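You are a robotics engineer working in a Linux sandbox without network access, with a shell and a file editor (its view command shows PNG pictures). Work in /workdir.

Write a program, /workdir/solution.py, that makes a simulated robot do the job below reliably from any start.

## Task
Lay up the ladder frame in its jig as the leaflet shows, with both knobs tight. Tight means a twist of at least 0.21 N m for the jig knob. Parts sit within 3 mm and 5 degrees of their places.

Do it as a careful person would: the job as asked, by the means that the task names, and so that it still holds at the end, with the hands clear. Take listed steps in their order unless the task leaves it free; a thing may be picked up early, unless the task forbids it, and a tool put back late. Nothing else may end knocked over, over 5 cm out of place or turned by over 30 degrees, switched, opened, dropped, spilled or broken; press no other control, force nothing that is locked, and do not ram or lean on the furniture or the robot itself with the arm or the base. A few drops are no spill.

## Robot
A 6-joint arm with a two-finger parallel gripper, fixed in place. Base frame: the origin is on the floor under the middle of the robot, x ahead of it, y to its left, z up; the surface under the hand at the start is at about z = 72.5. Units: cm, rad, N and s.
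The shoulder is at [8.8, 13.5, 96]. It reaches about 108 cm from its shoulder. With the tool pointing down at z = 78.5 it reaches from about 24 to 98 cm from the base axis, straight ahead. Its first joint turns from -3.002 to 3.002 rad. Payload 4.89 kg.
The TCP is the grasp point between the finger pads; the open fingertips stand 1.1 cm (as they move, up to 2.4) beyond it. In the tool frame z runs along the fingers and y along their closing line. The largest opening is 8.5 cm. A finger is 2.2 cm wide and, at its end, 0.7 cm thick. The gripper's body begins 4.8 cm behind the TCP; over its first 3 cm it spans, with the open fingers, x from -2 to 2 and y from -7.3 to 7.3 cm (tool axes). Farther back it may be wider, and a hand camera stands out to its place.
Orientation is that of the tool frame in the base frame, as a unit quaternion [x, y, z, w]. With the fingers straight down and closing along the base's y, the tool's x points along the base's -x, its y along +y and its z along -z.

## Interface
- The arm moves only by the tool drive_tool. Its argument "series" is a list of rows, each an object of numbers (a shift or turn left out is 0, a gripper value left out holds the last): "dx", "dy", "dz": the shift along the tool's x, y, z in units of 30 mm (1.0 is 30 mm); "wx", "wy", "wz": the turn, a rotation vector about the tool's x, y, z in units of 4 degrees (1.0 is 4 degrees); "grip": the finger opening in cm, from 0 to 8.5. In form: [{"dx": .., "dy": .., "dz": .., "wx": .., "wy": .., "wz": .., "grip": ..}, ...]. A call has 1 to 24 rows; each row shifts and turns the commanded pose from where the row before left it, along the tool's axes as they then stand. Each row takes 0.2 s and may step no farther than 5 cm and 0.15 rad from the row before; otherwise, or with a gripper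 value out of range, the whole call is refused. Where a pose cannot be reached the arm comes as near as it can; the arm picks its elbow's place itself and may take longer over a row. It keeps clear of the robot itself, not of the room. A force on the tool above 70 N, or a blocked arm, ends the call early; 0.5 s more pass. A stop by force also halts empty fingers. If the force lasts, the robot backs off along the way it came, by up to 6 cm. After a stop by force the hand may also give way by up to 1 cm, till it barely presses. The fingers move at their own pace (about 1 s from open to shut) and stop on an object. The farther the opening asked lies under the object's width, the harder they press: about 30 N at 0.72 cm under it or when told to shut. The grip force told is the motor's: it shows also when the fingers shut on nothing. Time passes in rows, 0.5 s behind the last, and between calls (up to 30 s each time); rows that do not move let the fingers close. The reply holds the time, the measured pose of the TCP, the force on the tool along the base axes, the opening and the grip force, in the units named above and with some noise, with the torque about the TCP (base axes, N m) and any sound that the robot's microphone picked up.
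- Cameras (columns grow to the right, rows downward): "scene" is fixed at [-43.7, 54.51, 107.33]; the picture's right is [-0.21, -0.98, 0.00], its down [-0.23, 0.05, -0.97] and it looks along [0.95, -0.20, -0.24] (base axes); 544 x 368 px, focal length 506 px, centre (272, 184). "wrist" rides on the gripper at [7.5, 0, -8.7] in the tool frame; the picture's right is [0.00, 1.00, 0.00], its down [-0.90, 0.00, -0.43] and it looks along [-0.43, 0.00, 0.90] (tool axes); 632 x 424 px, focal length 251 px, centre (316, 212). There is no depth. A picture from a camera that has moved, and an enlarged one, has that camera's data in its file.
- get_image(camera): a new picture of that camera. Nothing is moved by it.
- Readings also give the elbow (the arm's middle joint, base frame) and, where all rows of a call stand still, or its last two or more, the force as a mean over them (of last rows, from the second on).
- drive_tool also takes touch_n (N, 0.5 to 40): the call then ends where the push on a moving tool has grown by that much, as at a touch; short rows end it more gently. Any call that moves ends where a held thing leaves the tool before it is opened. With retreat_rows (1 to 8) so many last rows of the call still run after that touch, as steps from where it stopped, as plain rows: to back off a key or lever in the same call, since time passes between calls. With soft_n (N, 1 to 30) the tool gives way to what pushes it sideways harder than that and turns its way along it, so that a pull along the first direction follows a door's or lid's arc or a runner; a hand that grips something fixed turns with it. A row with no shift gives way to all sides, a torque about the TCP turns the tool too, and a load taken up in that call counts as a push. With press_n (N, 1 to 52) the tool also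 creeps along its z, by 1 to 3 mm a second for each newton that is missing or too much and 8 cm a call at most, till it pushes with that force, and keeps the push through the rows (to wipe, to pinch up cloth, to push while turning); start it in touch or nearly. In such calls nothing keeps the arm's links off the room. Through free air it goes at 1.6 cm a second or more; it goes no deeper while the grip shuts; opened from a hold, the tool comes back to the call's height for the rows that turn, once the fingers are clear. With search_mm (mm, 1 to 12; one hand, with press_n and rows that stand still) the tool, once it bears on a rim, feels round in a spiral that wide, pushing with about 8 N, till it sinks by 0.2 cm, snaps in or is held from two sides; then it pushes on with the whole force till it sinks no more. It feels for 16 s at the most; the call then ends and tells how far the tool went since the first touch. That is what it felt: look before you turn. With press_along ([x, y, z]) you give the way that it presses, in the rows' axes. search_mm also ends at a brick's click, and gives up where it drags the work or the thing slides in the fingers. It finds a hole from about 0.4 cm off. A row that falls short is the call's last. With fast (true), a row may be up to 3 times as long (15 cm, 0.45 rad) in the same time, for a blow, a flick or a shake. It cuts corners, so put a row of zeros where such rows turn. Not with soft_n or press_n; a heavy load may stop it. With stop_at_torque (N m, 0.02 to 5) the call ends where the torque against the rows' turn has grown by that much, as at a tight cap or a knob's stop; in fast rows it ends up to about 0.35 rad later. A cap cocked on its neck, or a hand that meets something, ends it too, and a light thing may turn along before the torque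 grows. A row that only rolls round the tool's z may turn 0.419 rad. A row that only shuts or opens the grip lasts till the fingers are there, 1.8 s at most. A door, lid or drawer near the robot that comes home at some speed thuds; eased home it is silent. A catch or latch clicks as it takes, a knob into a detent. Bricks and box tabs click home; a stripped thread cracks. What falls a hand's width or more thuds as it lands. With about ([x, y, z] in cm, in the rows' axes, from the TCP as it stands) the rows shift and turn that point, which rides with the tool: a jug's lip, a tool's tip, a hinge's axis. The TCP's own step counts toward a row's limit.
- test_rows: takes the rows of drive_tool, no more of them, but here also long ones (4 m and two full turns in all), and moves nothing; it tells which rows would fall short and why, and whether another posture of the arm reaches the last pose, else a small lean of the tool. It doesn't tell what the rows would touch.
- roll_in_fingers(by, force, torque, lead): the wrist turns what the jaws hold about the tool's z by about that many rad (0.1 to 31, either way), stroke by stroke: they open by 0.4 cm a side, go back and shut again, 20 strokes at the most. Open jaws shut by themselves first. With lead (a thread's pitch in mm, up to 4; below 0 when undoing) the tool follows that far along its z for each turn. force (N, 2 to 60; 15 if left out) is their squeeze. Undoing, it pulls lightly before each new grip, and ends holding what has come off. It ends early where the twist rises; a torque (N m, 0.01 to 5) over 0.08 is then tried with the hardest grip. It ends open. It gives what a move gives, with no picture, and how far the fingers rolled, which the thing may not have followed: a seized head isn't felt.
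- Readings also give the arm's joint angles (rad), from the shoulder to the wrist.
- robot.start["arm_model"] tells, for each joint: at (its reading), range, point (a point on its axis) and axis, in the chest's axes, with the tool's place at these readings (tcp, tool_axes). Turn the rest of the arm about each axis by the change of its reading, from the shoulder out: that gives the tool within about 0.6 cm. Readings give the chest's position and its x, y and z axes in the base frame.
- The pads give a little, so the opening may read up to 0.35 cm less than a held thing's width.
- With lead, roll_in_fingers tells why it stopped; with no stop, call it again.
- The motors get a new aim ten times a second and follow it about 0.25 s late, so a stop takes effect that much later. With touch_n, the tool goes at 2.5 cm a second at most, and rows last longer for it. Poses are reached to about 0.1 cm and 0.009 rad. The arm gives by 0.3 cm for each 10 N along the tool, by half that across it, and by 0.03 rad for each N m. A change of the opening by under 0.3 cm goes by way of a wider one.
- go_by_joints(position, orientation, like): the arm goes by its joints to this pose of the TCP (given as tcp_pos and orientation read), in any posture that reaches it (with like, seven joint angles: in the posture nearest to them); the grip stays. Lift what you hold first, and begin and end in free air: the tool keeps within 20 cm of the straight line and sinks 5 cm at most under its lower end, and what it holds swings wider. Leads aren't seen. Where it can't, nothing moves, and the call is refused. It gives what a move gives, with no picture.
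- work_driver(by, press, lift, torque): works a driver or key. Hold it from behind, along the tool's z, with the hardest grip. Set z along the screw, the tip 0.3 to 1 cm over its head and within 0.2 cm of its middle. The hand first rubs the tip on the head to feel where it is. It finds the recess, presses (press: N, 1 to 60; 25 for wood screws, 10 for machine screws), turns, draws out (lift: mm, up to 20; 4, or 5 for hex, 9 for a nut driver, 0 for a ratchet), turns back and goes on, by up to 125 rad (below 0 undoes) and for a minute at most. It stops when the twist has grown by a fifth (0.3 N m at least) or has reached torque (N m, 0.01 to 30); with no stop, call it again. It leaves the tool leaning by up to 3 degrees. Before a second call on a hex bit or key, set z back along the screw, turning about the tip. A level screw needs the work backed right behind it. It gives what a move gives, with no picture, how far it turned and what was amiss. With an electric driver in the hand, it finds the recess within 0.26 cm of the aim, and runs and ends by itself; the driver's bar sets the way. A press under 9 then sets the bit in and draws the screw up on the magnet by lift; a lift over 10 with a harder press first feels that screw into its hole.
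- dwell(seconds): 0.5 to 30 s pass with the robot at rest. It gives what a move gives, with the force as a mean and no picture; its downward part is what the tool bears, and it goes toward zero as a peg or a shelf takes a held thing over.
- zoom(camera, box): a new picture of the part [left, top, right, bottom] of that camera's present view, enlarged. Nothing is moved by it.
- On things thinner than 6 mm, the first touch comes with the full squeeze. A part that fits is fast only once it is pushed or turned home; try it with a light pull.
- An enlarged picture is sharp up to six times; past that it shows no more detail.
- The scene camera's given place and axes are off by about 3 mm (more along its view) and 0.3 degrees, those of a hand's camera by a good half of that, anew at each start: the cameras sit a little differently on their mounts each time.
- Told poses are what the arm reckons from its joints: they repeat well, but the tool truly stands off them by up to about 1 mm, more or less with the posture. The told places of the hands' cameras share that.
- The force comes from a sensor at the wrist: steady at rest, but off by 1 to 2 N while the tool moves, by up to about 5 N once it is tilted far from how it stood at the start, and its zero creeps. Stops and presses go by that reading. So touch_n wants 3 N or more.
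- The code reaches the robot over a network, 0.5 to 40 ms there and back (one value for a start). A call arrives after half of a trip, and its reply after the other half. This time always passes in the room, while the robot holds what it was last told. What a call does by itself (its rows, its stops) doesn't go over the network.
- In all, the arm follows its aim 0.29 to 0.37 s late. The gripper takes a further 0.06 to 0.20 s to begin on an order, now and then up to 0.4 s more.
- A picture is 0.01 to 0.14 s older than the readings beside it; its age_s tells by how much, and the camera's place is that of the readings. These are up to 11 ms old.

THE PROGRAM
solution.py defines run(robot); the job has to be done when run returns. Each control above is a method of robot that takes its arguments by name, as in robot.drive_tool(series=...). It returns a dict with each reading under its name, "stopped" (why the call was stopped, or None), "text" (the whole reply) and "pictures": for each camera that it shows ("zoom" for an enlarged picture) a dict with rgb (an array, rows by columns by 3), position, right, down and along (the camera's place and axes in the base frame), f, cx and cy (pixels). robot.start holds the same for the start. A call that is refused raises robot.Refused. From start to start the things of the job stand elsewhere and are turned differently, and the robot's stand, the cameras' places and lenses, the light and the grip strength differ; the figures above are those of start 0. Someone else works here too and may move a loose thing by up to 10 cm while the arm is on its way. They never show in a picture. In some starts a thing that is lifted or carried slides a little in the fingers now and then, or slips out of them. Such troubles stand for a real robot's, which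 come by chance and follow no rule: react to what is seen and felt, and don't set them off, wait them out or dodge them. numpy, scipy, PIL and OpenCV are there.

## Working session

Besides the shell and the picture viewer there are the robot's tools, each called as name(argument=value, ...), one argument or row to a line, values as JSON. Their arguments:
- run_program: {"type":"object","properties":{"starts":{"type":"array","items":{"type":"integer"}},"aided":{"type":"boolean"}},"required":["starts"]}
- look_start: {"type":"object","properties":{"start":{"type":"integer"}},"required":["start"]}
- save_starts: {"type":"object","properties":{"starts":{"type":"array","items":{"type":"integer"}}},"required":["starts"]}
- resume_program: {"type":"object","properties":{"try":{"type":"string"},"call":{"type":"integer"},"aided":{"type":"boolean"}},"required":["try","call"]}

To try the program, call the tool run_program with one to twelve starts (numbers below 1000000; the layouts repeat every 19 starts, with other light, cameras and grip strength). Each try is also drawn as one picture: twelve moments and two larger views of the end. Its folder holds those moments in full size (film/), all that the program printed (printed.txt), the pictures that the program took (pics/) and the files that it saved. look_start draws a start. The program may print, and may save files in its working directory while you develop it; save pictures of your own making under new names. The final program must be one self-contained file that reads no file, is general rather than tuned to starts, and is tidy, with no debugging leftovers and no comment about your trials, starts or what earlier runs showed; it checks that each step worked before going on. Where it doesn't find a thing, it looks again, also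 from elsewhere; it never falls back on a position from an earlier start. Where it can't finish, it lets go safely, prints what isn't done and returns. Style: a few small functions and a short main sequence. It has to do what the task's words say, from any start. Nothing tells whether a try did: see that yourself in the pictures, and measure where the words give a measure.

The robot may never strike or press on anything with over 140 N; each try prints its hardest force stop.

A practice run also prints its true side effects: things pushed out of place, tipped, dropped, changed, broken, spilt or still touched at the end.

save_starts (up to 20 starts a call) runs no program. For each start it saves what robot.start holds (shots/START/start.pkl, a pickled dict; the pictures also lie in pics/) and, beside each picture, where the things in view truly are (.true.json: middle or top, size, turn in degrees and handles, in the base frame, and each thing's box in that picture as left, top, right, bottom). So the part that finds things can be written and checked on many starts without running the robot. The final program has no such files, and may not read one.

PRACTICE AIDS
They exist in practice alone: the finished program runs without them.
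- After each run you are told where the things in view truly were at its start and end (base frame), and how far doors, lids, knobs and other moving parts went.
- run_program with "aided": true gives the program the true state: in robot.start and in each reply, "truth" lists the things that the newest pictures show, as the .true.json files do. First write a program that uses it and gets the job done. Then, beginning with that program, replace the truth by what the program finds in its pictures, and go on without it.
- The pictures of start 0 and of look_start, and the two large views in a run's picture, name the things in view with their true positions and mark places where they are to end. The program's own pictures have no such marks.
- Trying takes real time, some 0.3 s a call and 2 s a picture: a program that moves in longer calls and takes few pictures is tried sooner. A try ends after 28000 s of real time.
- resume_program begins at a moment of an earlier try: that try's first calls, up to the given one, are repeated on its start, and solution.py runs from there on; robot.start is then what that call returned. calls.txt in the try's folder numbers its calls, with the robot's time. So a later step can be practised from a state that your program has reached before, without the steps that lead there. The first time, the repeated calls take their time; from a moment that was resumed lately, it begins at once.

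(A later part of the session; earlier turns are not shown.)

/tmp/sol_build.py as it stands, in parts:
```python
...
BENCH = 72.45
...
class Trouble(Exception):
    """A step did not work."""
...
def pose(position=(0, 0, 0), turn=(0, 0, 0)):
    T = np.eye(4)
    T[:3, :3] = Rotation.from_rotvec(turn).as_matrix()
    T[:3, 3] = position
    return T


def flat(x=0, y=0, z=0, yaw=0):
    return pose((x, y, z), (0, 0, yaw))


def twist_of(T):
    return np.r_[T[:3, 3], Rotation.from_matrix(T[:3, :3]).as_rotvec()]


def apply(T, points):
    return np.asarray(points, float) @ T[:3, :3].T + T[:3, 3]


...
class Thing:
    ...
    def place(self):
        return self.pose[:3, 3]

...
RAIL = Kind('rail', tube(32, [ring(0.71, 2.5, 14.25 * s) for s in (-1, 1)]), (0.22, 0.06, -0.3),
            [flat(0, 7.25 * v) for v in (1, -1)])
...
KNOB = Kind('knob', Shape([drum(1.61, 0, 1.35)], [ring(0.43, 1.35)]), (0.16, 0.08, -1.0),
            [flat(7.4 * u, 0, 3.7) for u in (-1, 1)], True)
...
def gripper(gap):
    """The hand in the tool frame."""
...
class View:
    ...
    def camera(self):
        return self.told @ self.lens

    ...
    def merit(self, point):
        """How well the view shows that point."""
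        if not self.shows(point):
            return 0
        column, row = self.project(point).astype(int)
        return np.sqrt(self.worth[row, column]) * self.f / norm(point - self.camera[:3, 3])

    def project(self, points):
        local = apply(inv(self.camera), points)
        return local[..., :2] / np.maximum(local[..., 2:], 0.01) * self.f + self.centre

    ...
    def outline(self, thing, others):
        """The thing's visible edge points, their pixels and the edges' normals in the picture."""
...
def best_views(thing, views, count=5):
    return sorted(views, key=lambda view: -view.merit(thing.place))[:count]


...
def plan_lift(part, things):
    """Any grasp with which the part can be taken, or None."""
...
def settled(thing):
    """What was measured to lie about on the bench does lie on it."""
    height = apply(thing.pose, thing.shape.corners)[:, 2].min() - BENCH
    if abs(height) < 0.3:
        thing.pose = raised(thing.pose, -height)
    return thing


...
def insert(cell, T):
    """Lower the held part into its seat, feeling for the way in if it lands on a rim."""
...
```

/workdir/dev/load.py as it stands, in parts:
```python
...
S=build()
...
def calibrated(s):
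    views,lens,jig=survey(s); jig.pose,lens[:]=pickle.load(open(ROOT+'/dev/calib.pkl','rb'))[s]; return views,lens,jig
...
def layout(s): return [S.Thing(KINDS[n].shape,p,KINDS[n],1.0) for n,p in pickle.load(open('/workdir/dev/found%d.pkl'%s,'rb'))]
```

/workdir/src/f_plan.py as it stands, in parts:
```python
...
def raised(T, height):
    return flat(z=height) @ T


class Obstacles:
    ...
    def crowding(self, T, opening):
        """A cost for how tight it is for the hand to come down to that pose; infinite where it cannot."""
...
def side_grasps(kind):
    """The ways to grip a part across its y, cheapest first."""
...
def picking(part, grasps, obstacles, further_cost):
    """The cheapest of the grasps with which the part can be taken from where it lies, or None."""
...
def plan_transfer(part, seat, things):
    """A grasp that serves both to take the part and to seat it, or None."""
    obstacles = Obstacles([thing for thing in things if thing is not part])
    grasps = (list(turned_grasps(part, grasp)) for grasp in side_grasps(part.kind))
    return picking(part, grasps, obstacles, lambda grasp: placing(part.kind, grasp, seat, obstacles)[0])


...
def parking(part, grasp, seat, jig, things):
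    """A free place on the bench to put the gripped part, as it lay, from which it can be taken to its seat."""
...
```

```bash
cd /workdir; cat src/e_arm.py src/f_plan.py
```

```text
# ---------------------------------------------------------------- the arm

def tool_pose(position, yaw, pitch=0):
    """The fingers point down, leaning by pitch toward the heading yaw."""
    return flat(*position, yaw) @ pose(turn=(0, np.pi - pitch, 0))


def posture(T):
    """For a pose of the tool: how far the arm is stretched, and the angles of its first and last joint."""
    wrist = T[:3, 3] - 24.2 * T[:3, 2] - (6, 0, 96)
    first = np.arctan2(wrist[1], wrist[0]) - np.arcsin(min(1, 13.3 / norm(wrist[:2])))
    side = np.array([-np.sin(first), np.cos(first), 0])
    back = unit(np.cross(side, T[:3, 2]))
    return norm(wrist + 10 * back - 13.3 * side), first, np.arctan2(-T[:3, 1] @ back, T[:3, 0] @ back)


def reachable(T, spare=1.0):
    stretch, _, last = posture(T)
    return 20 < stretch < 81 - 1.5 * spare and abs(last) < 3.0 - 0.15 * spare


def lean_and_yaw(T):
    axis = np.cross(-UP, T[:3, 2])
    lean = unit(axis) * np.arctan2(norm(axis), -T[2, 2])
    y = Rotation.from_rotvec(-lean).apply(T[:3, 1])
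    return lean, np.arctan2(-y[0], y[1])


def way(start, goal, step):
    """Poses along a straight line; the hand turns the way round that its last joint allows."""
    (lean0, yaw0), (lean1, yaw1) = lean_and_yaw(start), lean_and_yaw(goal)
    _, first, last = np.subtract(posture(goal), posture(start))
    turn = first - last + wrap(yaw1 - yaw0 - first + last)
    shift = goal[:3, 3] - start[:3, 3]
    count = int(max(norm(shift) / step, np.hypot(turn, norm(lean1 - lean0)) / 0.13)) + 1
    return [pose(start[:3, 3] + t * shift, lean0 + t * (lean1 - lean0)) @ tool_pose((0, 0, 0), yaw0 + t * turn)
            for t in np.linspace(0, 1, count + 1)[1:]]


class Arm:
    def __init__(self, robot):
        self.robot, self.lens = robot, np.eye(4)
        self.note(robot.start)

    def note(self, reply, aim=None):
        """Keep the readings. Rows count from the commanded pose, which is reckoned here and drawn to the measured."""
        self.reply, self.gap = reply, reply['finger_gap']
        self.pose = self.aim = pose(reply['tcp_pos'], Rotation.from_quat(reply['orientation']).as_rotvec())
        if aim is not None and not reply['stopped'] and norm(aim[:3, 3] - self.pose[:3, 3]) < 0.4:
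            self.aim = aim @ pose(*np.split(twist_of(inv(aim) @ self.pose) / 2, 2))
        return reply

    def follow(self, poses, **options):
        """Drive through the poses; false where the arm stopped early."""
        for first in range(0, len(poses), 24):
            stretch, rows = poses[first:first + 24], []
            for before, after in zip([self.aim, *stretch], stretch):
                step = twist_of(inv(before) @ after) / np.repeat((3, np.radians(4)), 3)
                rows.append(dict(zip(('dx', 'dy', 'dz', 'wx', 'wy', 'wz'), step.tolist())))
            if self.note(self.robot.drive_tool(series=rows, **options), stretch[-1])['stopped']:
                return False
        return True

    def move(self, *goals, step=4.0):
        poses = [self.aim]
        for goal in goals:
            poses += way(poses[-1], goal, step)
        if not self.follow(poses[1:]):
            raise Trouble('the arm stopped: %s' % self.reply['stopped'])

    def feel(self, goal, force=5, step=0.4):
        """Move gently; false where the tool touched something on the way."""
        return self.follow(way(self.aim, goal, step), touch_n=force)

    def press(self, force, search):
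        """Push straight down, feeling round so many mm for the way in."""
        down = (-UP @ self.pose[:3, :3]).tolist()
        self.note(self.robot.drive_tool(series=[{}] * 3, press_n=force, press_along=down, search_mm=search))

    def grip(self, opening):
        self.note(self.robot.drive_tool(series=[{'grip': float(np.clip(opening, 0, 8.5))}]), self.aim)

    def hand(self):
        return Thing(gripper(round(self.gap, 1)), self.pose)

    def view(self):
        return View(self.robot.get_image(camera='wrist')['pictures']['wrist'], self.hand(), self.lens)

    def enlarge(self, view, points):
        """A closer picture of those of the points that the view shows."""
        pixels = view.project(points[view.shows(points)])
        if len(pixels) == 0:
            return []
        low, high = pixels.min(axis=0), pixels.max(axis=0)
        size = view.size * np.clip(1.3 * ((high - low) / view.size).max(), 0.25, 0.7)
        corner = np.clip((low + high - size) / 2, 0, view.size - size)
        reply = self.robot.zoom(camera='wrist', box=[int(k) for k in (*corner, *(corner + size))])
        return [View(reply['pictures']['zoom'], view.hand, self.lens)]


# ---------------------------------------------------------------- planning grasps

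def raised(T, height):
    return flat(z=height) @ T


class Obstacles:
    def __init__(self, things):
        self.things = things
        self.cloud = np.vstack([apply(thing.pose, thing.shape.cloud) for thing in things] + [np.zeros((0, 3))])
        self.middles = np.array([apply(thing.pose, thing.shape.corners.mean(axis=0)) for thing in things])
        self.radii = np.array([norm(np.ptp(thing.shape.corners, axis=0)) * 0.7 for thing in things])

    def room(self, shape, T, within=1.0):
        """How far a shape at that pose is from the obstacles, up to within."""
        corners = apply(T, shape.corners)
        low, high = corners.min(axis=0) - within, corners.max(axis=0) + within
        near = self.cloud[np.all((self.cloud > low) & (self.cloud < high), axis=1)]
        room = shape.distance(apply(inv(T), near), within).min(initial=within)
        for thing, middle, radius in zip(self.things, self.middles, self.radii):
            close = corners[norm(corners - middle, axis=1) < radius + within]
            if len(close):
                room = min(room, thing.shape.distance(apply(inv(thing.pose), close), within).min())
        return room

    def crowding(self, T, opening):
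        """A cost for how tight it is for the hand to come down to that pose; infinite where it cannot."""
        hand = gripper(round(opening, 1))
        if not (reachable(T) and reachable(raised(T, 12), 0.5)) or apply(T, hand.corners)[:, 2].min() < BENCH + 0.18:
            return np.inf
        if self.room(hand, T) < 0.14:
            return np.inf
        room = min(self.room(hand, raised(T, height)) for height in (0.7, 3))
        return np.inf if room < 0.14 else 1.5 * (1 - room) ** 2


@dataclass
class Grasp:
    tool: np.ndarray         # in the part's frame
    width: float
    cost: float
    opening: float = 0.0
    slide: np.ndarray = None  # the shift that frees the part before it is lifted


@lru_cache(maxsize=None)
def side_grasps(kind):
    """The ways to grip a part across its y, cheapest first."""
    length, width, height = kind.size
    zs = np.arange(0.05, height, 0.1)
    face = box([0] if kind.round else np.arange(-length / 2, length / 2, 0.2), [0], zs)
    shifts = (0, -0.45, 0.45, -0.8, 0.8) if kind.round else (0, -1.5, 1.5, -3, 3, -4.5, 4.5, -6, 6, -8.2, 8.2)
    wanted, grasps = min(height - 0.25, 1.4 if height < 3 else 2.2), []
    for pitch, x in product(np.arange(-6, 7) * 0.15, shifts):
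        corner = 1.1 * abs(np.sin(pitch))
        for z in {0.25, 0.25 + corner} | {height - wanted, height - wanted / 2}:
            tip = tool_pose((x, 0, z), 0, pitch)
            on_pad = apply(inv(tip), face)
            held = face[(abs(on_pad[:, 0]) < 0.9) & (on_pad[:, 2] < 0) & (on_pad[:, 2] > -3.5), 2]
            contact = np.ptp(held) + 0.1 if len(held) else 0
            if contact > 0.65 and abs(x) < length / 2 and (kind is not RAIL or abs(x) < 2):
                cost = abs(pitch) + abs(x) * (0.5 if kind.round else 0.25) + abs(min(contact, 2 * wanted) / wanted - 1)
                grasps.append(Grasp(tip @ flat(z=-fingertip(width)), width, cost))
    return sorted(grasps, key=lambda grasp: grasp.cost)


def lying_grasps(part):
    """More ways to grip a lying pin or bush, fit only to move it: anywhere across it, or by its two ends."""
    kind, floor = part.kind, apply(part.pose, part.shape.corners)[:, 2].min()
    low, high, yaw = -kind.stem, kind.size[2], np.arctan2(part.pose[1, 2], part.pose[0, 2])
    holds = [(z, kind.size[1], 0, 0) for z in np.arange(-0.3, high + 0.4, 0.4)]
    holds += [(z, np.ptp(kind.shape.solids[1][:, 1]), 0, 0) for z in np.arange(low, -1.2, 0.3)]
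    holds += [((low + high) / 2, high - low, ACROSS + skew, x) for skew in (0, -0.15, 0.15) for x in (0, -0.6, 0.6)]
    for (z, width, turn, x), pitch in product(holds, (0, -0.25, 0.25, -0.5, 0.5)):
        x0, y0, _ = apply(part.pose, (0, 0, z))
        tips = [flat(x0, y0, floor + 0.25 + 1.1 * abs(np.sin(pitch)), yaw + turn + half) @ tool_pose((x, 0, 0), 0, pitch)
                for half in (0, np.pi)]
        cost = abs(pitch) + 0.3 * abs(z - high / 3) + abs(x) + 2 * abs(np.sin(2 * turn)) + turn / 2
        yield [Grasp(inv(part.pose) @ tip @ flat(z=-fingertip(width)), width, cost) for tip in tips]


def spins(kind):
    """The turns about its z that leave the part as it is."""
    return [flat(yaw=yaw) for yaw in np.arange(0, 2 * np.pi, np.pi / 12 if kind.round else np.pi)]


def turned_grasps(part, grasp):
    """The same grasp from the sides from which the fingers close about level."""
    lying = abs(part.pose[2, 2]) < 0.7
    start = flat(yaw=np.arctan2(part.pose[2, 1], part.pose[2, 0])) if lying and part.kind.round else np.eye(4)
    for spin in spins(part.kind):
        T = part.pose @ start @ spin @ grasp.tool
        if abs(T[2, 1]) < 0.3 and T[2, 2] < -0.55:
            yield Grasp(inv(part.pose) @ T, grasp.width, grasp.cost + abs(T[2, 1]) + lying * (0.7 + T[2, 2]))


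def placing(kind, grasp, seat, obstacles):
    """The cost and the pose in which the gripped part is best let go at its seat."""
    best = np.inf, None
    if kind is KNOB and (grasp.tool[2, 2] > -0.99 or norm(grasp.tool[:2, 3]) > 0.3):
        return best
    for short in (0, 0.5, 1.0) if kind.stem > 2 else (0,):
        for spin in spins(kind):
            goal = raised(seat @ spin, short)
            T = goal @ grasp.tool
            cost = short + 0.1 * abs(posture(T)[2]) + 0.3 * max(0, posture(T)[0] - 76)
            if cost < best[0]:
                best = min(best, (cost + obstacles.crowding(T, grasp.width + 0.9), goal), key=lambda pair: pair[0])
    return best


def freeing_slides(part, obstacles):
    """The level shifts, shortest first, after which the part can be lifted."""
    body = part.kind.body if part.pose[2, 2] > 0.9 else part.shape
    now = min(0.1, obstacles.room(body, raised(part.pose, 0.3)) - 0.08)
    for length, angle in [(0, 0), *product((0.6, 1.2, 2, 3, 4.5), np.arange(12) * np.pi / 6)]:
        shift = flat(length * np.cos(angle), length * np.sin(angle))
        stages = [raised(pose(shift[:3, 3] / 2), 0.3)] + [raised(shift, height) for height in (0.3, 1, 2, 3, 4.5)]
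        rooms = (obstacles.room(body, stage @ part.pose) for stage in stages)
        if all(room > (now if k < 2 or length == 0 else 0.3) for k, room in enumerate(rooms)):
            yield shift


def picking(part, grasps, obstacles, further_cost):
    """The cheapest of the grasps with which the part can be taken from where it lies, or None."""
    best, least = None, np.inf
    slides = list(islice(freeing_slides(part, obstacles), 8))
    for variants in grasps if slides else ():
        extra = None
        for grasp, margin in product(variants, (0.7, 0.3)):
            T, cost = part.pose @ grasp.tool, grasp.cost + (0.7 - margin)
            cost += 0.05 * abs(posture(T)[2])
            if cost + (extra or 0) < least:
                cost += obstacles.crowding(T, grasp.width + 2 * margin)
            if cost + (extra or 0) < least:
                extra = further_cost(grasp) if extra is None else extra
                slide = next((shift for shift in slides if obstacles.crowding(shift @ T, grasp.width) < np.inf), None)
                if slide is not None and cost + extra < least:
                    least = cost + extra
                    best = Grasp(grasp.tool, grasp.width, least, grasp.width + 2 * margin, slide)
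    return best


def plan_transfer(part, seat, things):
    """A grasp that serves both to take the part and to seat it, or None."""
    obstacles = Obstacles([thing for thing in things if thing is not part])
    grasps = (list(turned_grasps(part, grasp)) for grasp in side_grasps(part.kind))
    return picking(part, grasps, obstacles, lambda grasp: placing(part.kind, grasp, seat, obstacles)[0])


def plan_lift(part, things):
    """Any grasp with which the part can be taken, or None."""
    obstacles = Obstacles([thing for thing in things if thing is not part])
    grasps = [list(turned_grasps(part, grasp)) for grasp in side_grasps(part.kind)]
    if part.kind.stem and part.kind.round and abs(part.pose[2, 2]) < 0.7:
        grasps += lying_grasps(part)
    return picking(part, grasps, obstacles, lambda grasp: 0)


def parking(part, grasp, seat, jig, things):
    """A free place on the bench to put the gripped part, as it lay, from which it can be taken to its seat."""
    others = [thing for thing in things if thing is not part]
    obstacles, lie = Obstacles(others), part.pose.copy()
    lie[:2, 3] = 0
    lie = raised(lie, BENCH - apply(lie, part.shape.corners)[:, 2].min())
    spots = [apply(jig.pose, (u, v, 0))[:2] for u, v in product(range(-48, 49, 4), range(-18, 19, 4))]
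    spots.sort(key=lambda spot: norm(spot - part.place[:2]) + 2 * max(0, norm(spot) - 75))
    for room, spot, yaw in product((5, 2.5), spots, np.array([0, 1, -1, 2, -2, 3, -3, 4]) * np.pi / 4):
        goal = flat(*spot, 0, yaw) @ lie
        if obstacles.room(part.shape, goal, room) >= room and obstacles.crowding(goal @ grasp.tool, grasp.width + 1) < 0.1:
            onward = plan_transfer(replace(part, pose=goal), seat, others) if seat is not None else grasp
            if onward is grasp or onward and onward.cost < 2:
                return goal
    raise Trouble('no free place for the %s' % part.kind.name)
```

```bash
cd /workdir; cat src/g_cell.py src/h_job.py; cat dev/load.py; cat /tmp/t9.py
```

```text
# ---------------------------------------------------------------- getting about and looking

STOCK = [LEAFLET, RACK] + [kind for kind in PARTS for _ in kind.seats]
SURVEY = [(-20, -12), (-44, -12), (-46, 4), (-42, 17), (-21, 14), (0, 12), (20, 16), (40, 17), (42, 2), (42, -13),
          (21, -13), (21, 1), (0, -15)]


class Cell:
    """The arm, and what is known of the things around it."""

    def __init__(self, robot):
        self.arm = Arm(robot)
        self.jig = self.held = self.grip = None      # grip: the held part's pose in the tool frame
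        self.things, self.seated = [], []

    def others(self, *parts):
        return [thing for thing in self.things if thing not in (*parts, self.held)]

    def loose(self, kind=None):
        return [thing for thing in self.others(*self.seated) if thing.kind in PARTS and kind in (None, thing.kind)]

    def missing(self):
        return list((Counter(STOCK) - Counter(thing.kind for thing in self.things)).elements())

    def room(self, obstacles, T):
        room = obstacles.room(self.arm.hand().shape, T, 2)
        return room if self.held is None else min(room, obstacles.room(self.held.shape, T @ self.grip, 2))

    def travel(self, goal):
        """Go up, across and down to the goal, clear of all that is known."""
        start, obstacles = self.arm.aim, Obstacles(self.others())
        for height, detour in product((18, 26, 34), (False, True)):
            over = [raised(T, max(0, BENCH + height - T[2, 3])) for T in (start, goal)]
            if detour and self.jig is not None:
                over.insert(1, over[1].copy())
                over[1][:2, 3] = apply(self.jig.pose, (0, -8, 0))[:2]
            poses = [T for a, b in zip(over, over[1:]) for T in way(a, b, 3)]
            if all(reachable(T, 0) and self.room(obstacles, T) > 1.5 for T in poses):
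                return self.arm.move(*over, goal, step=4.5 if self.held is None else 3.5)
        raise Trouble('no free way for the arm')

    def look(self, point, distance=35, turn=0):
        """A picture of that place from above, with the hand turned so far from the arm's heading; or none."""
        obstacles = Obstacles(self.others())
        for pitch in np.arange(-0.2, 0.9, 0.05):
            T = tool_pose((0, 0, 0), np.arctan2(point[1], point[0]) + turn, pitch)
            T[:3, 3] = point - apply(T, (7.5 - 0.24 * distance, 0, 0.97 * distance - 8.7))
            if reachable(T) and self.room(obstacles, T) > 1.9:
                self.travel(T)
                return [self.arm.view()]
        return []

    def find_jig(self):
        """Find the jig and set the camera right by it. Its frame has y away from the robot."""
        self.arm.grip(8.5)
        self.arm.move(raised(self.arm.aim, max(0, BENCH + 38 - self.arm.aim[2, 3])))
        ahead, views = np.arctan2(*self.arm.pose[1::-1, 3]), []
        for bearing in ahead + np.array([0, 0.6, -0.6, 1.2, -1.2]):
            self.arm.move(flat(yaw=bearing) @ tool_pose((50, 0, BENCH + 45), 0, -0.15))
            views.append(self.arm.view())
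            chart = Chart(views, flat(yaw=bearing) @ flat(55, 0, BENCH), (110, 130), [])
            for jig in chart.find([JIG], [], lambda kind: [0]):
                yaw = heading(jig.pose) + np.pi * (jig.pose[:2, 1] @ jig.place[:2] < 0)
                jig.pose = flat(*jig.place[:2], BENCH + PLATE, yaw)
                near = [view for u, v, turn in ((0, -3, 0), (-8, 0, -1.4), (8, 0, 1.4))
                        for view in self.look(apply(jig.pose, (u, v, 0)), 32, turn)]
                calibrate(jig, near, self.arm.lens)
                if jig.score > 0.7:
                    self.jig, self.things = jig, [jig]
                    return near
        raise Trouble('the jig is not to be seen')

    def survey(self, turn=0):
        return [view for u, v in SURVEY for view in self.look(apply(self.jig.pose, (u, v, -PLATE)), 36, turn)]

    def take_stock(self, views, middle=None, anywhere=False):
        """Forget the loose parts that the views belie, and find what is missing: on the bench or about a point."""
        for part in self.loose():
            shown = [view for view in best_views(part, views) if view.merit(part.place) > 3]
            if len(shown) > 1 and agreement(part, shown, self.things) < part.kind.proof:
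                self.things.remove(part)
        frame, size = (self.jig.pose @ flat(-2, 8, -PLATE), (132, 76)) if middle is None else (
            flat(*middle[:2], BENCH, heading(self.jig.pose)), (64, 64))

        def heights(kind):
            if anywhere and kind in PARTS:
                return 0, 1.2, 3, PLATE, PLATE + 2.5
            return {LUG: [0.6], PIN: [0, 1.2]}.get(kind, [0])

        for group in (LEAFLET, RACK), (RAIL, CLAMP, CROSS_TUBE, END_TUBE), (LUG, KNOB, BUSH, PIN):
            wanted = [kind for kind in self.missing() if kind in group]
            if wanted:
                screens = [thing for thing in self.things if thing.kind not in PARTS]
                self.things += map(settled, Chart(views, frame, size, screens).find(wanted, self.things, heights))

    def search(self, point):
        """Look for what is missing: first about that point, then all over the bench."""
        self.arm.grip(8.5)
        views = [view for u, v in ((-7, -5), (7, -5), (0, 6))
                 for view in self.look(np.r_[point[:2], BENCH] + self.jig.pose[:3, :2] @ (u, v), 34)]
        for anywhere in (False, True):
            self.take_stock(views, point, anywhere)
            if not self.missing():
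                return
        self.take_stock(views + self.survey(0.5), None, True)


def settled(thing):
    """What was measured to lie about on the bench does lie on it."""
    height = apply(thing.pose, thing.shape.corners)[:, 2].min() - BENCH
    if abs(height) < 0.3:
        thing.pose = raised(thing.pose, -height)
    return thing


# ---------------------------------------------------------------- handling the parts

def log(cell, *words):  # DEV
    print('%4.0f' % cell.arm.reply['time_s'], *[np.round(w, 2) if isinstance(w, (float, np.ndarray)) else w for w in words], flush=True)  # DEV


def close_views(cell, *things):
    """The whole picture, and an enlarged one of these things."""
    view = cell.arm.view()
    return [view] + cell.arm.enlarge(view, np.vstack([apply(thing.pose, thing.shape.cloud) for thing in things]))


def stand_off(cell, part, T):
    """The pose, back from a grasp, from which the camera sees all of the part."""
    length = part.kind.size[0]
    back = T @ flat(0.15 * length * (length > 5), 0, -6.5 - 0.6 * length - part.kind.size[2] / 2)
    return back if reachable(back, 0.3) else raised(T, 12)


def confirm(cell, part, grasp):
    """Look at the part from before its grasp; false if it is not where it was."""
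    cell.travel(stand_off(cell, part, part.pose @ grasp.tool))
    views = close_views(cell, part)
    seen = fit(replace(part), views, cell.others(part), (0.6, 0.6, 0.05, 0.01, 0.01, 0.15))
    log(cell, 'seen', part.kind.name, seen.score, twist_of(inv(part.pose) @ seen.pose))  # DEV
    if seen.score < part.kind.proof:
        return False
    if part.kind.round and part.pose[2, 2] > 0.9:
        seen.pose = seen.pose @ flat(yaw=heading(part.pose) - heading(seen.pose))
    part.pose = seen.pose
    return True


def pick(cell, part, grasp):
    arm = cell.arm
    arm.grip(max(grasp.opening, 4.5))
    if not confirm(cell, part, grasp):
        cell.things.remove(part)
        cell.search(part.place)
        raise Trouble('the %s was not where it had been' % part.kind.name)
    T = part.pose @ grasp.tool
    arm.grip(grasp.opening)
    arm.move(raised(T, 4.5), step=2.5)
    if not arm.feel(T, 7):
        log(cell, 'touch', twist_of(inv(T) @ arm.pose))  # DEV
        if norm(arm.pose[:3, 3] - T[:3, 3]) > 0.3:
            arm.move(raised(arm.aim, 6))
            raise Trouble('the fingers met something by the %s' % part.kind.name)
    arm.grip(0)
    log(cell, 'grip', arm.gap, arm.reply['grasp_force'], twist_of(inv(T) @ arm.pose), arm.reply['force'])  # DEV
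    if not -0.45 < arm.gap - grasp.width < 0.2:
        arm.grip(grasp.opening)
        arm.move(raised(arm.aim, 6))
        raise Trouble('the fingers did not get the %s' % part.kind.name)
    cell.held, cell.grip = part, inv(grasp.tool)
    if grasp.slide[:2, 3].any():
        arm.feel(raised(grasp.slide @ arm.aim, 0.2), 15)
    arm.move(raised(arm.aim, 3.5), step=0.7)


def entry(kind):
    """How high over its seat the part may first touch something."""
    return {RAIL: 3.7, END_TUBE: 2.6, CROSS_TUBE: 2.6, CLAMP: 2.7, KNOB: 1.5}.get(kind, kind.stem)


def sight(cell, goal):
    """Measure the held part and its seat in the same pictures; gives the pose of the tool that seats it."""
    arm, part = cell.arm, cell.held
    part.pose = arm.pose @ cell.grip
    views = close_views(cell, part, Thing(part.shape, goal))
    fit(part, views, cell.others(), (0.4, 0.06, 0.3, 0.02, 0.15, 0.02), arm.pose)
    old = cell.grip  # DEV
    cell.grip = inv(arm.pose) @ part.pose
    hosts = [thing for thing in cell.seated if part.kind in (BUSH, LUG) and thing.kind in (RAIL, END_TUBE)]
    host = min(hosts, key=lambda thing: thing.distance(goal[None, :3, 3])[0], default=cell.jig)
    seen = fit(replace(host), views, cell.others(host) + [part], (0.2, 0.2, 0.05, 0.002, 0.002, 0.004),
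               reaches=(0.3, 0.15, 0.08, 0.05))
    log(cell, 'sight', part.score, twist_of(cell.grip @ inv(old)), 'host', seen.score, (seen.pose @ inv(host.pose) @ goal)[:3, 3] - goal[:3, 3], arm.gap, arm.reply['force'])  # DEV
    goal = seen.pose @ inv(host.pose) @ goal
    if part.kind.round:
        goal = goal @ flat(yaw=heading(inv(goal) @ part.pose))
    return goal @ inv(cell.grip)


def insert(cell, T):
    """Lower the held part into its seat, feeling for the way in if it lands on a rim."""
    arm, kind = cell.arm, cell.held.kind
    arm.move(raised(T, entry(kind) + 0.35), step=0.5)
    log(cell, 'over', twist_of(inv(raised(T, entry(kind) + 0.35)) @ arm.pose))  # DEV
    arm.feel(raised(T, -0.3), 6, 0.3)
    log(cell, 'down', arm.pose[:3, 3] - T[:3, 3], arm.reply['force'], arm.reply['moment'])  # DEV
    if arm.pose[2, 3] - T[2, 3] > 0.3 and kind is not KNOB:
        arm.note(arm.robot.drive_tool(series=[{}] * 3, press_n=12, search_mm=3, press_along=(-UP @ arm.pose[:3, :3]).tolist()))
        log(cell, 'searched', arm.pose[:3, 3] - T[:3, 3], arm.reply['force'], arm.reply['text'].split('\n')[-1])  # DEV
    return arm.pose[2, 3] - T[2, 3] < 0.3


def tighten(cell):
    arm = cell.arm
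    for _ in range(6):
        arm.note(arm.robot.roll_in_fingers(by=31, force=15, torque=0.3, lead=1.25))
        log(cell, 'rolled', (inv(cell.jig.pose) @ arm.pose)[:3, 3], arm.gap, arm.reply['stopped'], arm.reply['moment'], arm.reply['text'].split('chest axes')[-1][55:])  # DEV
        if arm.reply['stopped']:
            break


def install(cell, kind, seat):
    arm = cell.arm
    for part in cell.loose(kind):
        grasp = plan_transfer(part, seat, cell.things)
        if grasp:
            break
    else:
        raise Trouble('no grasp for a %s' % kind.name)
    pick(cell, part, grasp)
    goal = placing(kind, grasp, seat, Obstacles(cell.others()))[1]
    cell.travel(raised(goal @ grasp.tool, entry(kind) + 1.2))
    T = sight(cell, goal)
    arm.move(raised(T, entry(kind) + 0.6), step=0.5)
    T = sight(cell, goal)
    done = insert(cell, T)
    if kind is KNOB:
        tighten(cell)
    arm.grip(grasp.width + 0.9)
    part.pose, cell.held = (arm.pose @ cell.grip if not done else goal), None
    arm.move(raised(arm.aim, 4), step=1)
    arm.grip(4.5)
    cell.travel(stand_off(cell, part, T))
    fit(part, close_views(cell, part), cell.others(), (0.3, 0.3, 0.3, 0.02, 0.02, 0.05))
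    log(cell, 'PLACED', kind.name, done, part.score, twist_of(inv(goal) @ part.pose))  # DEV
    cell.seated.append(part)


def run(robot):
    np.set_printoptions(suppress=True, linewidth=200)  # DEV
    cell = Cell(robot)
    views = cell.find_jig() + cell.survey()
    calibrate(cell.jig, views, cell.arm.lens)
    cell.take_stock(views)
    log(cell, 'missing', [k.name for k in cell.missing()], twist_of(cell.jig.pose), twist_of(cell.arm.lens))  # DEV
    for kind in PARTS:
        for seat in kind.seats:
            install(cell, kind, cell.jig.pose @ seat)
import sys,glob,json,os,re,cv2,numpy as np,types
ROOT='/workdir'
def build(parts=None):
    src=''.join(open(f).read() for f in sorted(glob.glob(ROOT+'/src/[a-y]_*.py')))
    m=types.ModuleType('sol'); sys.modules['sol']=m; open('/tmp/sol_build.py','w').write(src); exec(compile(src,'/tmp/sol_build.py','exec'),m.__dict__); return m
S=build()
def picture(path):
    path=path.replace('.png',''); d=json.load(open(path+'.json')); d['rgb']=cv2.imread(path+'.png')[:,:,::-1].copy(); return d
MOUNT=np.eye(4); a=np.arctan2(.4326,.9016); MOUNT[:3,:3]=np.array([[0,1,0],[-np.cos(a),0,-np.sin(a)],[-np.sin(a),0,np.cos(a)]]).T; MOUNT[:3,3]=(7.5,0,-8.7)
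def view(path,lens,gap=8.5):
    p=picture(path); v=S.View(p,None,lens); v.hand=S.Thing(S.gripper(gap),v.told@np.linalg.inv(MOUNT)); v.rgb=p['rgb']; v.name=os.path.basename(path); return v
def rundir(s): return ROOT+'/runs/%s_start%d'%('009' if s<10 else '010',s)
def survey(s):
    d=rundir(s); lens=np.eye(4); files=sorted(glob.glob(d+'/pics/*_wrist.png')+glob.glob(d+'/pics/*_zoom.png'))
    views=[view(f,lens) for f in files[-26:]]
    x,y,yaw=map(float,open(d+'/printed.txt').read().split()[1:4])
    return views,lens,S.Thing(S.JIG.shape,S.flat(x,y,S.BENCH+S.PLATE,yaw),S.JIG)
def truth(s):
    out={}
    for f in glob.glob(ROOT+'/shots/%d/pics/*.true.json'%s):
        for t in json.load(open(f))['things']: out[(t['name'],tuple(t['centre']))]=t
    return list(out.values())
def draw(v,things,others=(),scale=2,hand=False):
    im=cv2.resize(v.rgb,None,fx=scale,fy=scale,interpolation=cv2.INTER_CUBIC)
    for t in things:
        for u in v.outline(t,others)[1]: cv2.circle(im,tuple(int(round(k)) for k in (u+.5)*scale-.5),1,(255,0,255),-1)
    if hand:
        h=v.hand; P=S.apply(h.pose,h.shape.points[h.shape.seen_from(S.apply(np.linalg.inv(h.pose),v.camera[:3,3]))])
        for u in v.project(P[v.shows(P)]): cv2.circle(im,tuple(int(round(k)) for k in (u+.5)*scale-.5),2,(0,255,255),-1)
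    return im[:,:,::-1]
import pickle
def calibrated(s):
    views,lens,jig=survey(s); jig.pose,lens[:]=pickle.load(open(ROOT+'/dev/calib.pkl','rb'))[s]; return views,lens,jig
np.set_printoptions(precision=3,suppress=True,linewidth=170)
NAMES={'jig pin':'pin','flanged bush':'bush','side rail':'rail','slotted end tube':'end tube'}
def centre(t):
    c=t.shape.corners; return S.apply(t.pose,(c.min(0)+c.max(0))/2)
def truedist(t,tr):
    d=[np.linalg.norm(centre(t)-x['centre']) for x in tr if t.kind.name in x['name'].replace('slotted ','')]
    return min(d) if d else -1
KINDS={k.name:k for k in S.PARTS+(S.RACK,S.LEAFLET,S.JIG)}
def layout(s): return [S.Thing(KINDS[n].shape,p,KINDS[n],1.0) for n,p in pickle.load(open('/workdir/dev/found%d.pkl'%s,'rb'))]
import sys,time,pickle; sys.path.insert(0,'/workdir/dev')
from load import *
def show(x,g):
    T=x.pose@g.tool; tilt=np.arccos(-T[2,2]); k=x.kind
    return ' %.1f'%g.cost+('t%.1f'%tilt if tilt>0.1 else '')+('L' if x.pose[2,2]<.8 else '')+('s%.1f'%np.linalg.norm(g.slide[:2,3]) if g.slide[:2,3].any() else '')+('x%.1f'%g.tool[0,3] if not k.round and abs(g.tool[0,3])>1 else '')+('n' if g.opening-g.width<1 else '')+('w%.1f'%g.width if abs(g.width-k.size[1])>.1 else '')
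for s in map(int,sys.argv[1:]):
    th=layout(s); J=th[0].pose; done=[]; line=''; t=time.time()
    for x in th[1:]: S.settled(x)
    for k in S.PARTS:
        line+=' |'+k.name[:2]
        for seat in k.seats:
          for _ in range(3):
            parts=[x for x in th if x.kind is k and x not in done]
            for x in parts:
                g=S.plan_transfer(x,J@seat,th)
                if g: break
            if g: line+=show(x,g); break
            x=parts[0]; g=S.plan_lift(x,th); line+=' ['; m=x
            if not g:
                for m in sorted([y for y in th if y.kind in S.PARTS and y not in done and y is not x and y.gap_to(x)<3],key=x.gap_to):
                    if S.plan_lift(x,[y for y in th if y is not m]):
                        g=S.plan_lift(m,th)
                        if g: break
            if not g: line+='STUCK]'; break
            m.pose=S.parking(m,g,J@seat if m is x else None,th[0],th); line+=m.kind.name+show(m,g)+'->%s]'%S.apply(np.linalg.inv(J),m.place)[:2].round(0)
          x.pose=J@seat; done.append(x)
    print(s,'%.0fs'%(time.time()-t),line,flush=True)
```

View /workdir/start0/pics/000_scene.png

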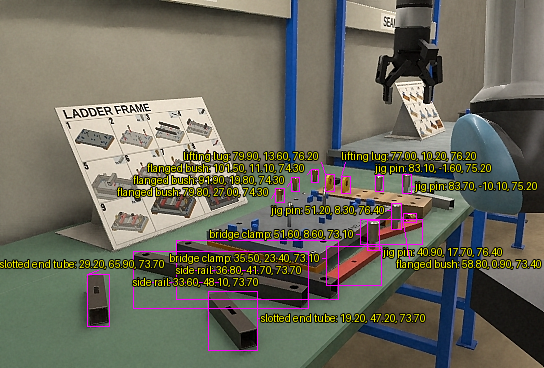

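```bash
cd /workdir; ls runs runs/012_start1 runs/012_start1/film; ls pics dev; tail -30 runs/012_start1/calls.txt | cut -c1-200; tail -30 runs/012_start1/printed.txt | cut -c1-220
```

```text
runs:
002_start0
003_start0
004_start0
005_start0
006_start0
007_start0
008_start1
008_start4
009_start0
009_start1
009_start2
009_start3
009_start4
009_start5
009_start6
009_start7
009_start8
009_start9
010_start10
010_start11
010_start12
010_start13
010_start14
010_start15
010_start16
010_start17
010_start18
011_start1
012_start1

runs/012_start1:
calls.txt
film
film.png
pics
printed.txt
solution.py

runs/012_start1/film:
00_0s.png
01_28s.png
02_63s.png
03_86s.png
04_114s.png
05_143s.png
06_168s.png
07_211s.png
08_275s.png
09_345s.png
10_430s.png
11_523s.png
dev:
base.py
calib.pkl
collect.py
found0.pkl
found1.pkl
found10.pkl
found11.pkl
found12.pkl
found13.pkl
found14.pkl
found15.pkl
found16.pkl
found17.pkl
found18.pkl
found2.pkl
found3.pkl
found4.pkl
found5.pkl
found6.pkl
found7.pkl
found8.pkl
found9.pkl
load.py
make.sh
mont.py
shapefit.py
src
tools.py

pics:
349 485.1 s drive_tool
350 488.2 s drive_tool
351 489.7 s drive_tool
352 491.6 s drive_tool
353 493.5 s drive_tool
354 498.6 s drive_tool
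355 498.6 s get_image
356 498.6 s zoom
357 499.8 s drive_tool
358 499.8 s get_image
359 499.8 s zoom
360 500.8 s drive_tool
361 503.7 s drive_tool
362 504.8 s drive_tool
363 506.4 s drive_tool
364 507.9 s drive_tool
365 509.4 s drive_tool
366 509.4 s get_image
367 509.4 s zoom
368 510.4 s drive_tool
369 514.1 s drive_tool
370 514.1 s get_image
371 514.2 s zoom
372 515.7 s drive_tool
373 518.8 s drive_tool
374 518.8 s get_image
375 520.7 s drive_tool
376 520.7 s get_image
377 522.6 s drive_tool
378 522.6 s get_image
 444 PLACED bush True 0.84 [ 0.05  0.02 -0.1  -0.   -0.   -0.  ]
 450 seen bush 0.85 [-0.01  0.05 -0.01  0.   -0.    0.01]
 456 grip 1.95 43.7 [-0.03  0.04 -0.07  0.   -0.   -0.  ] [0.0, 0.1, -0.3]
 464 sight 0.77 [ 0.12  0.    0.14 -0.01 -0.02 -0.  ] host 0.9 [ 0.05 -0.01 -0.02] 1.95 [0.2, 0.2, -1.1]
 465 sight 0.75 [-0.02  0.    0.04 -0.   -0.   -0.  ] host 0.89 [ 0.06 -0.   -0.02] 1.95 [0.1, 0.2, -0.4]
 466 over [-0.05  0.05 -0.    0.   -0.    0.  ]
 469 down [0.02 0.05 0.07] [0.4, 0.1, -0.1] [0.03, 0.02, 0.02]
 475 PLACED bush True 0.87 [ 0.05 -0.05 -0.03 -0.   -0.    0.  ]
 482 seen lug 0.77 [ 0.01  0.03  0.    0.    0.   -0.  ]
 490 grip 0.59 43.1 [-0.01  0.02  0.1   0.01  0.   -0.  ] [0.3, 0.5, -0.8]
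 499 sight 0.87 [ 0.07  0.03 -0.15  0.01  0.    0.01] host 0.85 [-0.09 -0.05 -0.01] 0.59 [-0.4, 0.0, -1.1]
 500 sight 0.87 [ 0.03 -0.01 -0.05 -0.    0.   -0.  ] host 0.85 [-0.08 -0.06 -0.  ] 0.59 [-0.1, 0.1, -1.0]
 501 over [-0.03 -0.04  0.03  0.    0.   -0.  ]
 504 down [-0.   -0.01  0.04] [-0.5, -0.1, 0.2] [0.0, -0.03, 0.0]
 509 PLACED lug True 0.81 [-0.11  0.    0.06  0.   -0.    0.  ]
 514 seen lug 0.21 [-0.03 -0.33  0.    0.   -0.   -0.03]
Traceback (most recent call last):
  File "solution.py", line 1047, in run
    install(cell, kind, cell.jig.pose @ seat)
    ~~~~~~~^^^^^^^^^^^^^^^^^^^^^^^^^^^^^^^^^^
  File "solution.py", line 1019, in install
    pick(cell, part, grasp)
    ~~~~^^^^^^^^^^^^^^^^^^^
  File "solution.py", line 944, in pick
    raise Trouble('the %s was not where it had been' % part.kind.name)
<run_path>.Trouble: the lug was not where it had been
```

```bash
cd /workdir; python - <<'EOF'
import re
p='src/f_plan.py'; s=open(p).read()
s=s.replace('''    opening: float = 0.0
    slide: np.ndarray = None  # the shift that frees the part before it is lifted
''','''    opening: float = 0.0
    slide: np.ndarray = None     # the shift that frees the part before it is lifted
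''').replace("    tool: np.ndarray         # in the part's frame","    tool: np.ndarray             # in the part's frame")
s=s.replace('''def side_grasps(kind):
    """The ways to grip a part across its y, cheapest first."""''','''def side_grasps(kind, limit):
    """The ways to grip a part across its y, up to limit from its middle, cheapest first."""''')
s=s.replace("if contact > 0.65 and abs(x) < length / 2 and (kind is not RAIL or abs(x) < 2):","if contact > 0.65 and abs(x) < min(length / 2, limit):")
s=s.replace("for grasp in side_grasps(part.kind))\n    return picking(part, grasps, obstacles, lambda grasp: placing","for grasp in side_grasps(part.kind, 2))\n    return picking(part, grasps, obstacles, lambda grasp: placing")
s=s.replace("for grasp in side_grasps(part.kind)]","for grasp in side_grasps(part.kind, 5 if part.kind is RAIL else 9)]")
i=s.index('def parking')
s=s[:i]+'''def parking(part, grasp, seat, jig, things):
    """A free place on the bench to put the gripped part, as it lay, from which it can be taken to its seat."""
    others = [thing for thing in things if thing is not part]
    obstacles, lie = Obstacles(others), part.pose.copy()
    lie[:2, 3] = 0
    lie = raised(lie, BENCH - apply(lie, part.shape.corners)[:, 2].min())
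    spots = [apply(jig.pose, (u, v, 0))[:2] for u, v in product(range(-48, 49, 4), range(-18, 19, 4))]
    spots.sort(key=lambda spot: norm(spot - part.place[:2]) + 3 * max(0, norm(spot) - 75))
    for room, spot, yaw in product((5, 2.5), spots, np.array([0, 1, -1, 2, -2, 3, -3, 4]) * np.pi / 4):
        goal = flat(*spot, 0, yaw) @ lie
        on_bench = apply(inv(jig.pose) @ goal, part.shape.corners)[:, 1].min() > -21
        if on_bench and obstacles.room(part.shape, goal, room) >= room:
            if obstacles.crowding(raised(goal @ grasp.tool, 0.2), grasp.width + 1) < 0.1:
                onward = seat is not None and plan_transfer(replace(part, pose=goal), seat, others)
                if seat is None or onward and onward.cost < 2.5:
                    return goal
    raise Trouble('no free place for the %s' % part.kind.name)
'''
open(p,'w').write(s)
EOF
(timeout 550 python /tmp/t9.py 10 13 15 0 3 > /tmp/o1.txt 2>&1 &  timeout 550 python /tmp/t9.py 5 6 7 14 > /tmp/o2.txt 2>&1; wait); cat /tmp/o1.txt /tmp/o2.txt
```

```text
10 8s  |pi 0.0 0.0 0.0 0.0 |ra 0.3 0.3 |en 0.0 0.1 |cr 0.1 |bu 0.1 0.1 0.1 0.2 |lu 0.1 0.1 |cl 0.7n [clamp 3.6t0.3x8.9->[-28. -18.]] 0.2 |kn 0.0 [knob 0.3t0.3->[ 40. -10.]] 0.0
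Traceback (most recent call last):
  File "/tmp/t9.py", line 25, in <module>
    m.pose=S.parking(m,g,J@seat if m is x else None,th[0],th); line+=m.kind.name+show(m,g)+'->%s]'%S.apply(np.linalg.inv(J),m.place)[:2].round(0)
           ~~~~~~~~~^^^^^^^^^^^^^^^^^^^^^^^^^^^^^^^^^^^^^^^^^
  File "/tmp/sol_build.py", line 815, in parking
    raise Trouble('no free place for the %s' % part.kind.name)
sol.Trouble: no free place for the knob
5 7s  |pi 0.0 0.0 0.0 0.0 |ra 0.4 0.8n |en 0.1 0.1 |cr 0.1 |bu 0.3 0.1 0.1 1.0t0.5 |lu 0.1 0.1 |cl 0.6t0.2 1.8t0.4x-2.5n |kn 0.0 [knob 0.2t0.1->[ 40. -18.]] 0.0
6 7s  |pi 0.0 0.0 0.0 0.0 |ra 0.3 0.3 |en 0.0 0.1 |cr 0.1 |bu 0.7 0.1 0.1 0.1 |lu 0.1 0.1 |cl 0.2 [clamp 2.4s1.2x-6.0n->[-28. -14.]] 0.1 |kn 0.0 0.0
7 7s  |pi 0.0 0.0 0.1 0.0 |ra 0.3 0.3 |en 0.1 0.1 |cr 0.1 |bu 0.1 0.4 0.1 0.2 |lu 0.1 0.1 |cl 0.2 1.6t0.5x-2.5n |kn 0.0 [knob 0.3t0.3->[ 40. -18.]] 0.0
14 9s  |pi 0.0 0.0 0.4 0.0 |ra 0.3 0.3 |en 0.1 0.1 |cr 0.0 |bu 0.1 0.1 0.1 0.2 |lu 1.3t0.3s2.0x2.2 0.1 |cl 0.2 0.2s2.0 |kn 0.0 [knob 0.2t0.1->[40. -6.]] 0.0
```

```bash
cd /workdir; cat > /tmp/t10.py <<'EOF'
import sys,time,pickle; sys.path.insert(0,'/workdir/dev')
from load import *
inv=np.linalg.inv
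for s in (13,14,3):
    th=layout(s); J=th[0].pose
    for x in th[1:]: S.settled(x)
    rack=[x for x in th if x.kind is S.RACK][0]
    for x in th:
        if x.kind in (S.KNOB,S.LUG,S.RACK,S.CLAMP): print(s,x.kind.name,x.place,S.twist_of(inv(J)@x.pose), S.twist_of(inv(rack.pose)@x.pose) if x.kind is S.LUG else '')
    for x in th:
        if x.kind is S.LUG:
            ob=S.Obstacles([y for y in th if y is not x and y.kind not in (S.PIN,S.BUSH)])
            print([round(ob.room(x.kind.body,S.raised(x.pose,h)),2) for h in (0,.15,.3,1,2,3,4.5)])
    if s==13:
        th=[x for x in th if x.kind in (S.JIG,S.RACK,S.LEAFLET,S.KNOB)]
        for x in th:
            if x.kind is S.KNOB:
                g=S.plan_lift(x,th); print(g.cost,S.twist_of(x.pose@g.tool), S.plan_transfer(x,J@S.KNOB.seats[1],th) is not None)
                hand=S.gripper(round(g.width+1,1)); print(S.apply(x.pose@g.tool,hand.corners)[:,2].min()-S.BENCH)
EOF
python /tmp/t10.py
```

```text
13 rack [83.027 17.644 72.498] [31.277 -1.322 -3.621  0.    -0.002  1.467] 
13 clamp [42.88  36.111 72.49 ] [-10.165 -16.665  -3.518   0.002   0.032   3.089] 
13 clamp [57.271 18.062 72.5  ] [ 12.775 -19.245  -3.561  -0.033  -0.      0.115] 
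13 knob [82.238  2.314 72.992] [ 41.563 -12.717  -3.143   0.002  -0.      0.004] 
13 knob [100.154  34.588  72.909] [31.399 22.77  -3.229 -0.003  0.005 -0.022] 
13 lug [88.489 22.012 75.436] [32.056  5.631 -0.69  -0.005  0.002 -0.099] [ 7.    -0.057  2.922 -0.003  0.007 -1.566]
13 lug [91.955 24.909 75.53 ] [32.456 10.13  -0.601  0.004 -0.003 -0.092] [11.517  0.011  3.005  0.001 -0.004 -1.559]
[np.float64(-0.08), np.float64(0.07), np.float64(0.22), np.float64(0.92), np.float64(1.0), np.float64(1.0), np.float64(1.0)]
[np.float64(0.0), np.float64(0.15), np.float64(0.3), np.float64(1.0), np.float64(1.0), np.float64(1.0), np.float64(1.0)]
0.006275562639881162 [82.228  2.315 75.597  0.404  3.112  0.   ] True
0.898810765088669
0.46665937364970766 [99.263 34.094 75.282 -0.67   2.62   0.156] False
0.3278292468710333
14 rack [65.798  8.635 72.522] [25.397 -4.823 -3.58  -0.007 -0.004  1.545] 
14 clamp [22.437 28.777 72.514] [-19.497 -21.264  -3.519  -0.031  -0.001   0.03 ] 
14 clamp [42.609 14.898 72.492] [  4.578 -16.801  -3.581   0.012   0.024   2.564] 
14 knob [97.034 10.384 72.912] [46.236 18.512 -3.21  -0.     0.003 -0.005] 
14 knob [89.391 24.916 72.819] [30.553 23.375 -3.272 -0.002  0.003  0.007] 
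14 lug [74.168 16.575 75.494] [25.701  6.709 -0.6    0.004  0.002 -0.021] [11.531 -0.03   2.998  0.011  0.002 -1.566]
14 lug [74.175 16.567 75.493] [25.711  6.708 -0.601 -0.005 -0.007  3.121] [11.53  -0.04   2.996 -0.002 -0.007  1.575]
[np.float64(-0.02), np.float64(-0.13), np.float64(-0.25), np.float64(-0.3), np.float64(-0.29), np.float64(-0.29), np.float64(0.6)]
[np.float64(-0.01), np.float64(-0.13), np.float64(-0.25), np.float64(-0.3), np.float64(-0.29), np.float64(-0.29), np.float64(0.6)]
3 rack [80.346 18.394 72.483] [28.819  2.307 -3.59  -0.003 -0.004  1.583] 
3 clamp [39.895 34.864 72.503] [-11.406 -14.708  -3.554   0.007   0.035   3.029] 
3 clamp [53.922 17.201 72.494] [ 11.006 -17.247  -3.573   0.005   0.046   2.924] 
3 knob [80.435  2.586 72.914] [40.076 -8.792 -3.166  0.004  0.009 -0.004] 
3 knob [100.925  33.311  72.463] [32.787 27.412 -3.608 -0.005  0.007 -0.002] 
3 lug [85.237 23.464 75.418] [28.684  9.35  -0.653  0.007  0.006  0.029] [ 7.046  0.036  2.932  0.014  0.004 -1.553]
3 lug [85.244 23.462 75.428] [28.69   9.353 -0.644 -0.003  0.013 -3.111] [ 7.049  0.03   2.941 -0.001 -0.011  1.589]
[np.float64(-0.09), np.float64(-0.12), np.float64(-0.25), np.float64(-0.29), np.float64(-0.29), np.float64(-0.28), np.float64(0.59)]
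[np.float64(-0.08), np.float64(-0.14), np.float64(-0.26), np.float64(-0.29), np.float64(-0.29), np.float64(-0.28), np.float64(0.61)]
```

```bash
cd /workdir; cat > /tmp/t11.py <<'EOF'
import sys,time,pickle; sys.path.insert(0,'/workdir/dev')
from load import *
inv=np.linalg.inv
tiles=[]
for s in (13,14,3,1,5):
    views,lens,jig=calibrated(s)
    th=layout(s)
    for x in th:
        if x.kind is S.KNOB:
            vs=[v for v in views if v.merit(x.place)>0]
            def slant(v): 
                d=v.camera[:3,3]-x.place; return -np.hypot(d[0],d[1])/d[2]*v.f/np.linalg.norm(d)
            for v in sorted(vs,key=slant)[:2]+S.best_views(x,views,1):
                c=v.project(x.place+[0,0,.6]); r=2.6*v.f/np.linalg.norm(v.camera[:3,3]-x.place)
                k=100/r; M=np.array([[k,0,100-k*c[0]],[0,k,100-k*c[1]]])
                im=cv2.warpAffine((np.sqrt(v.rgb/255.)*255).astype(np.uint8),M,(200,200),flags=cv2.INTER_CUBIC)
                for u in v.outline(x,())[1]: cv2.circle(im,tuple(int(round(q)) for q in M@np.r_[u,1]),1,(255,0,255),-1)
                tiles.append(im)
rows=[np.hstack(tiles[i:i+6]) for i in range(0,len(tiles)-5,6)]
cv2.imwrite('/tmp/knobs.png',np.vstack(rows)[:,:,::-1])
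EOF
python /tmp/t11.py
```

```text
(no output)
```

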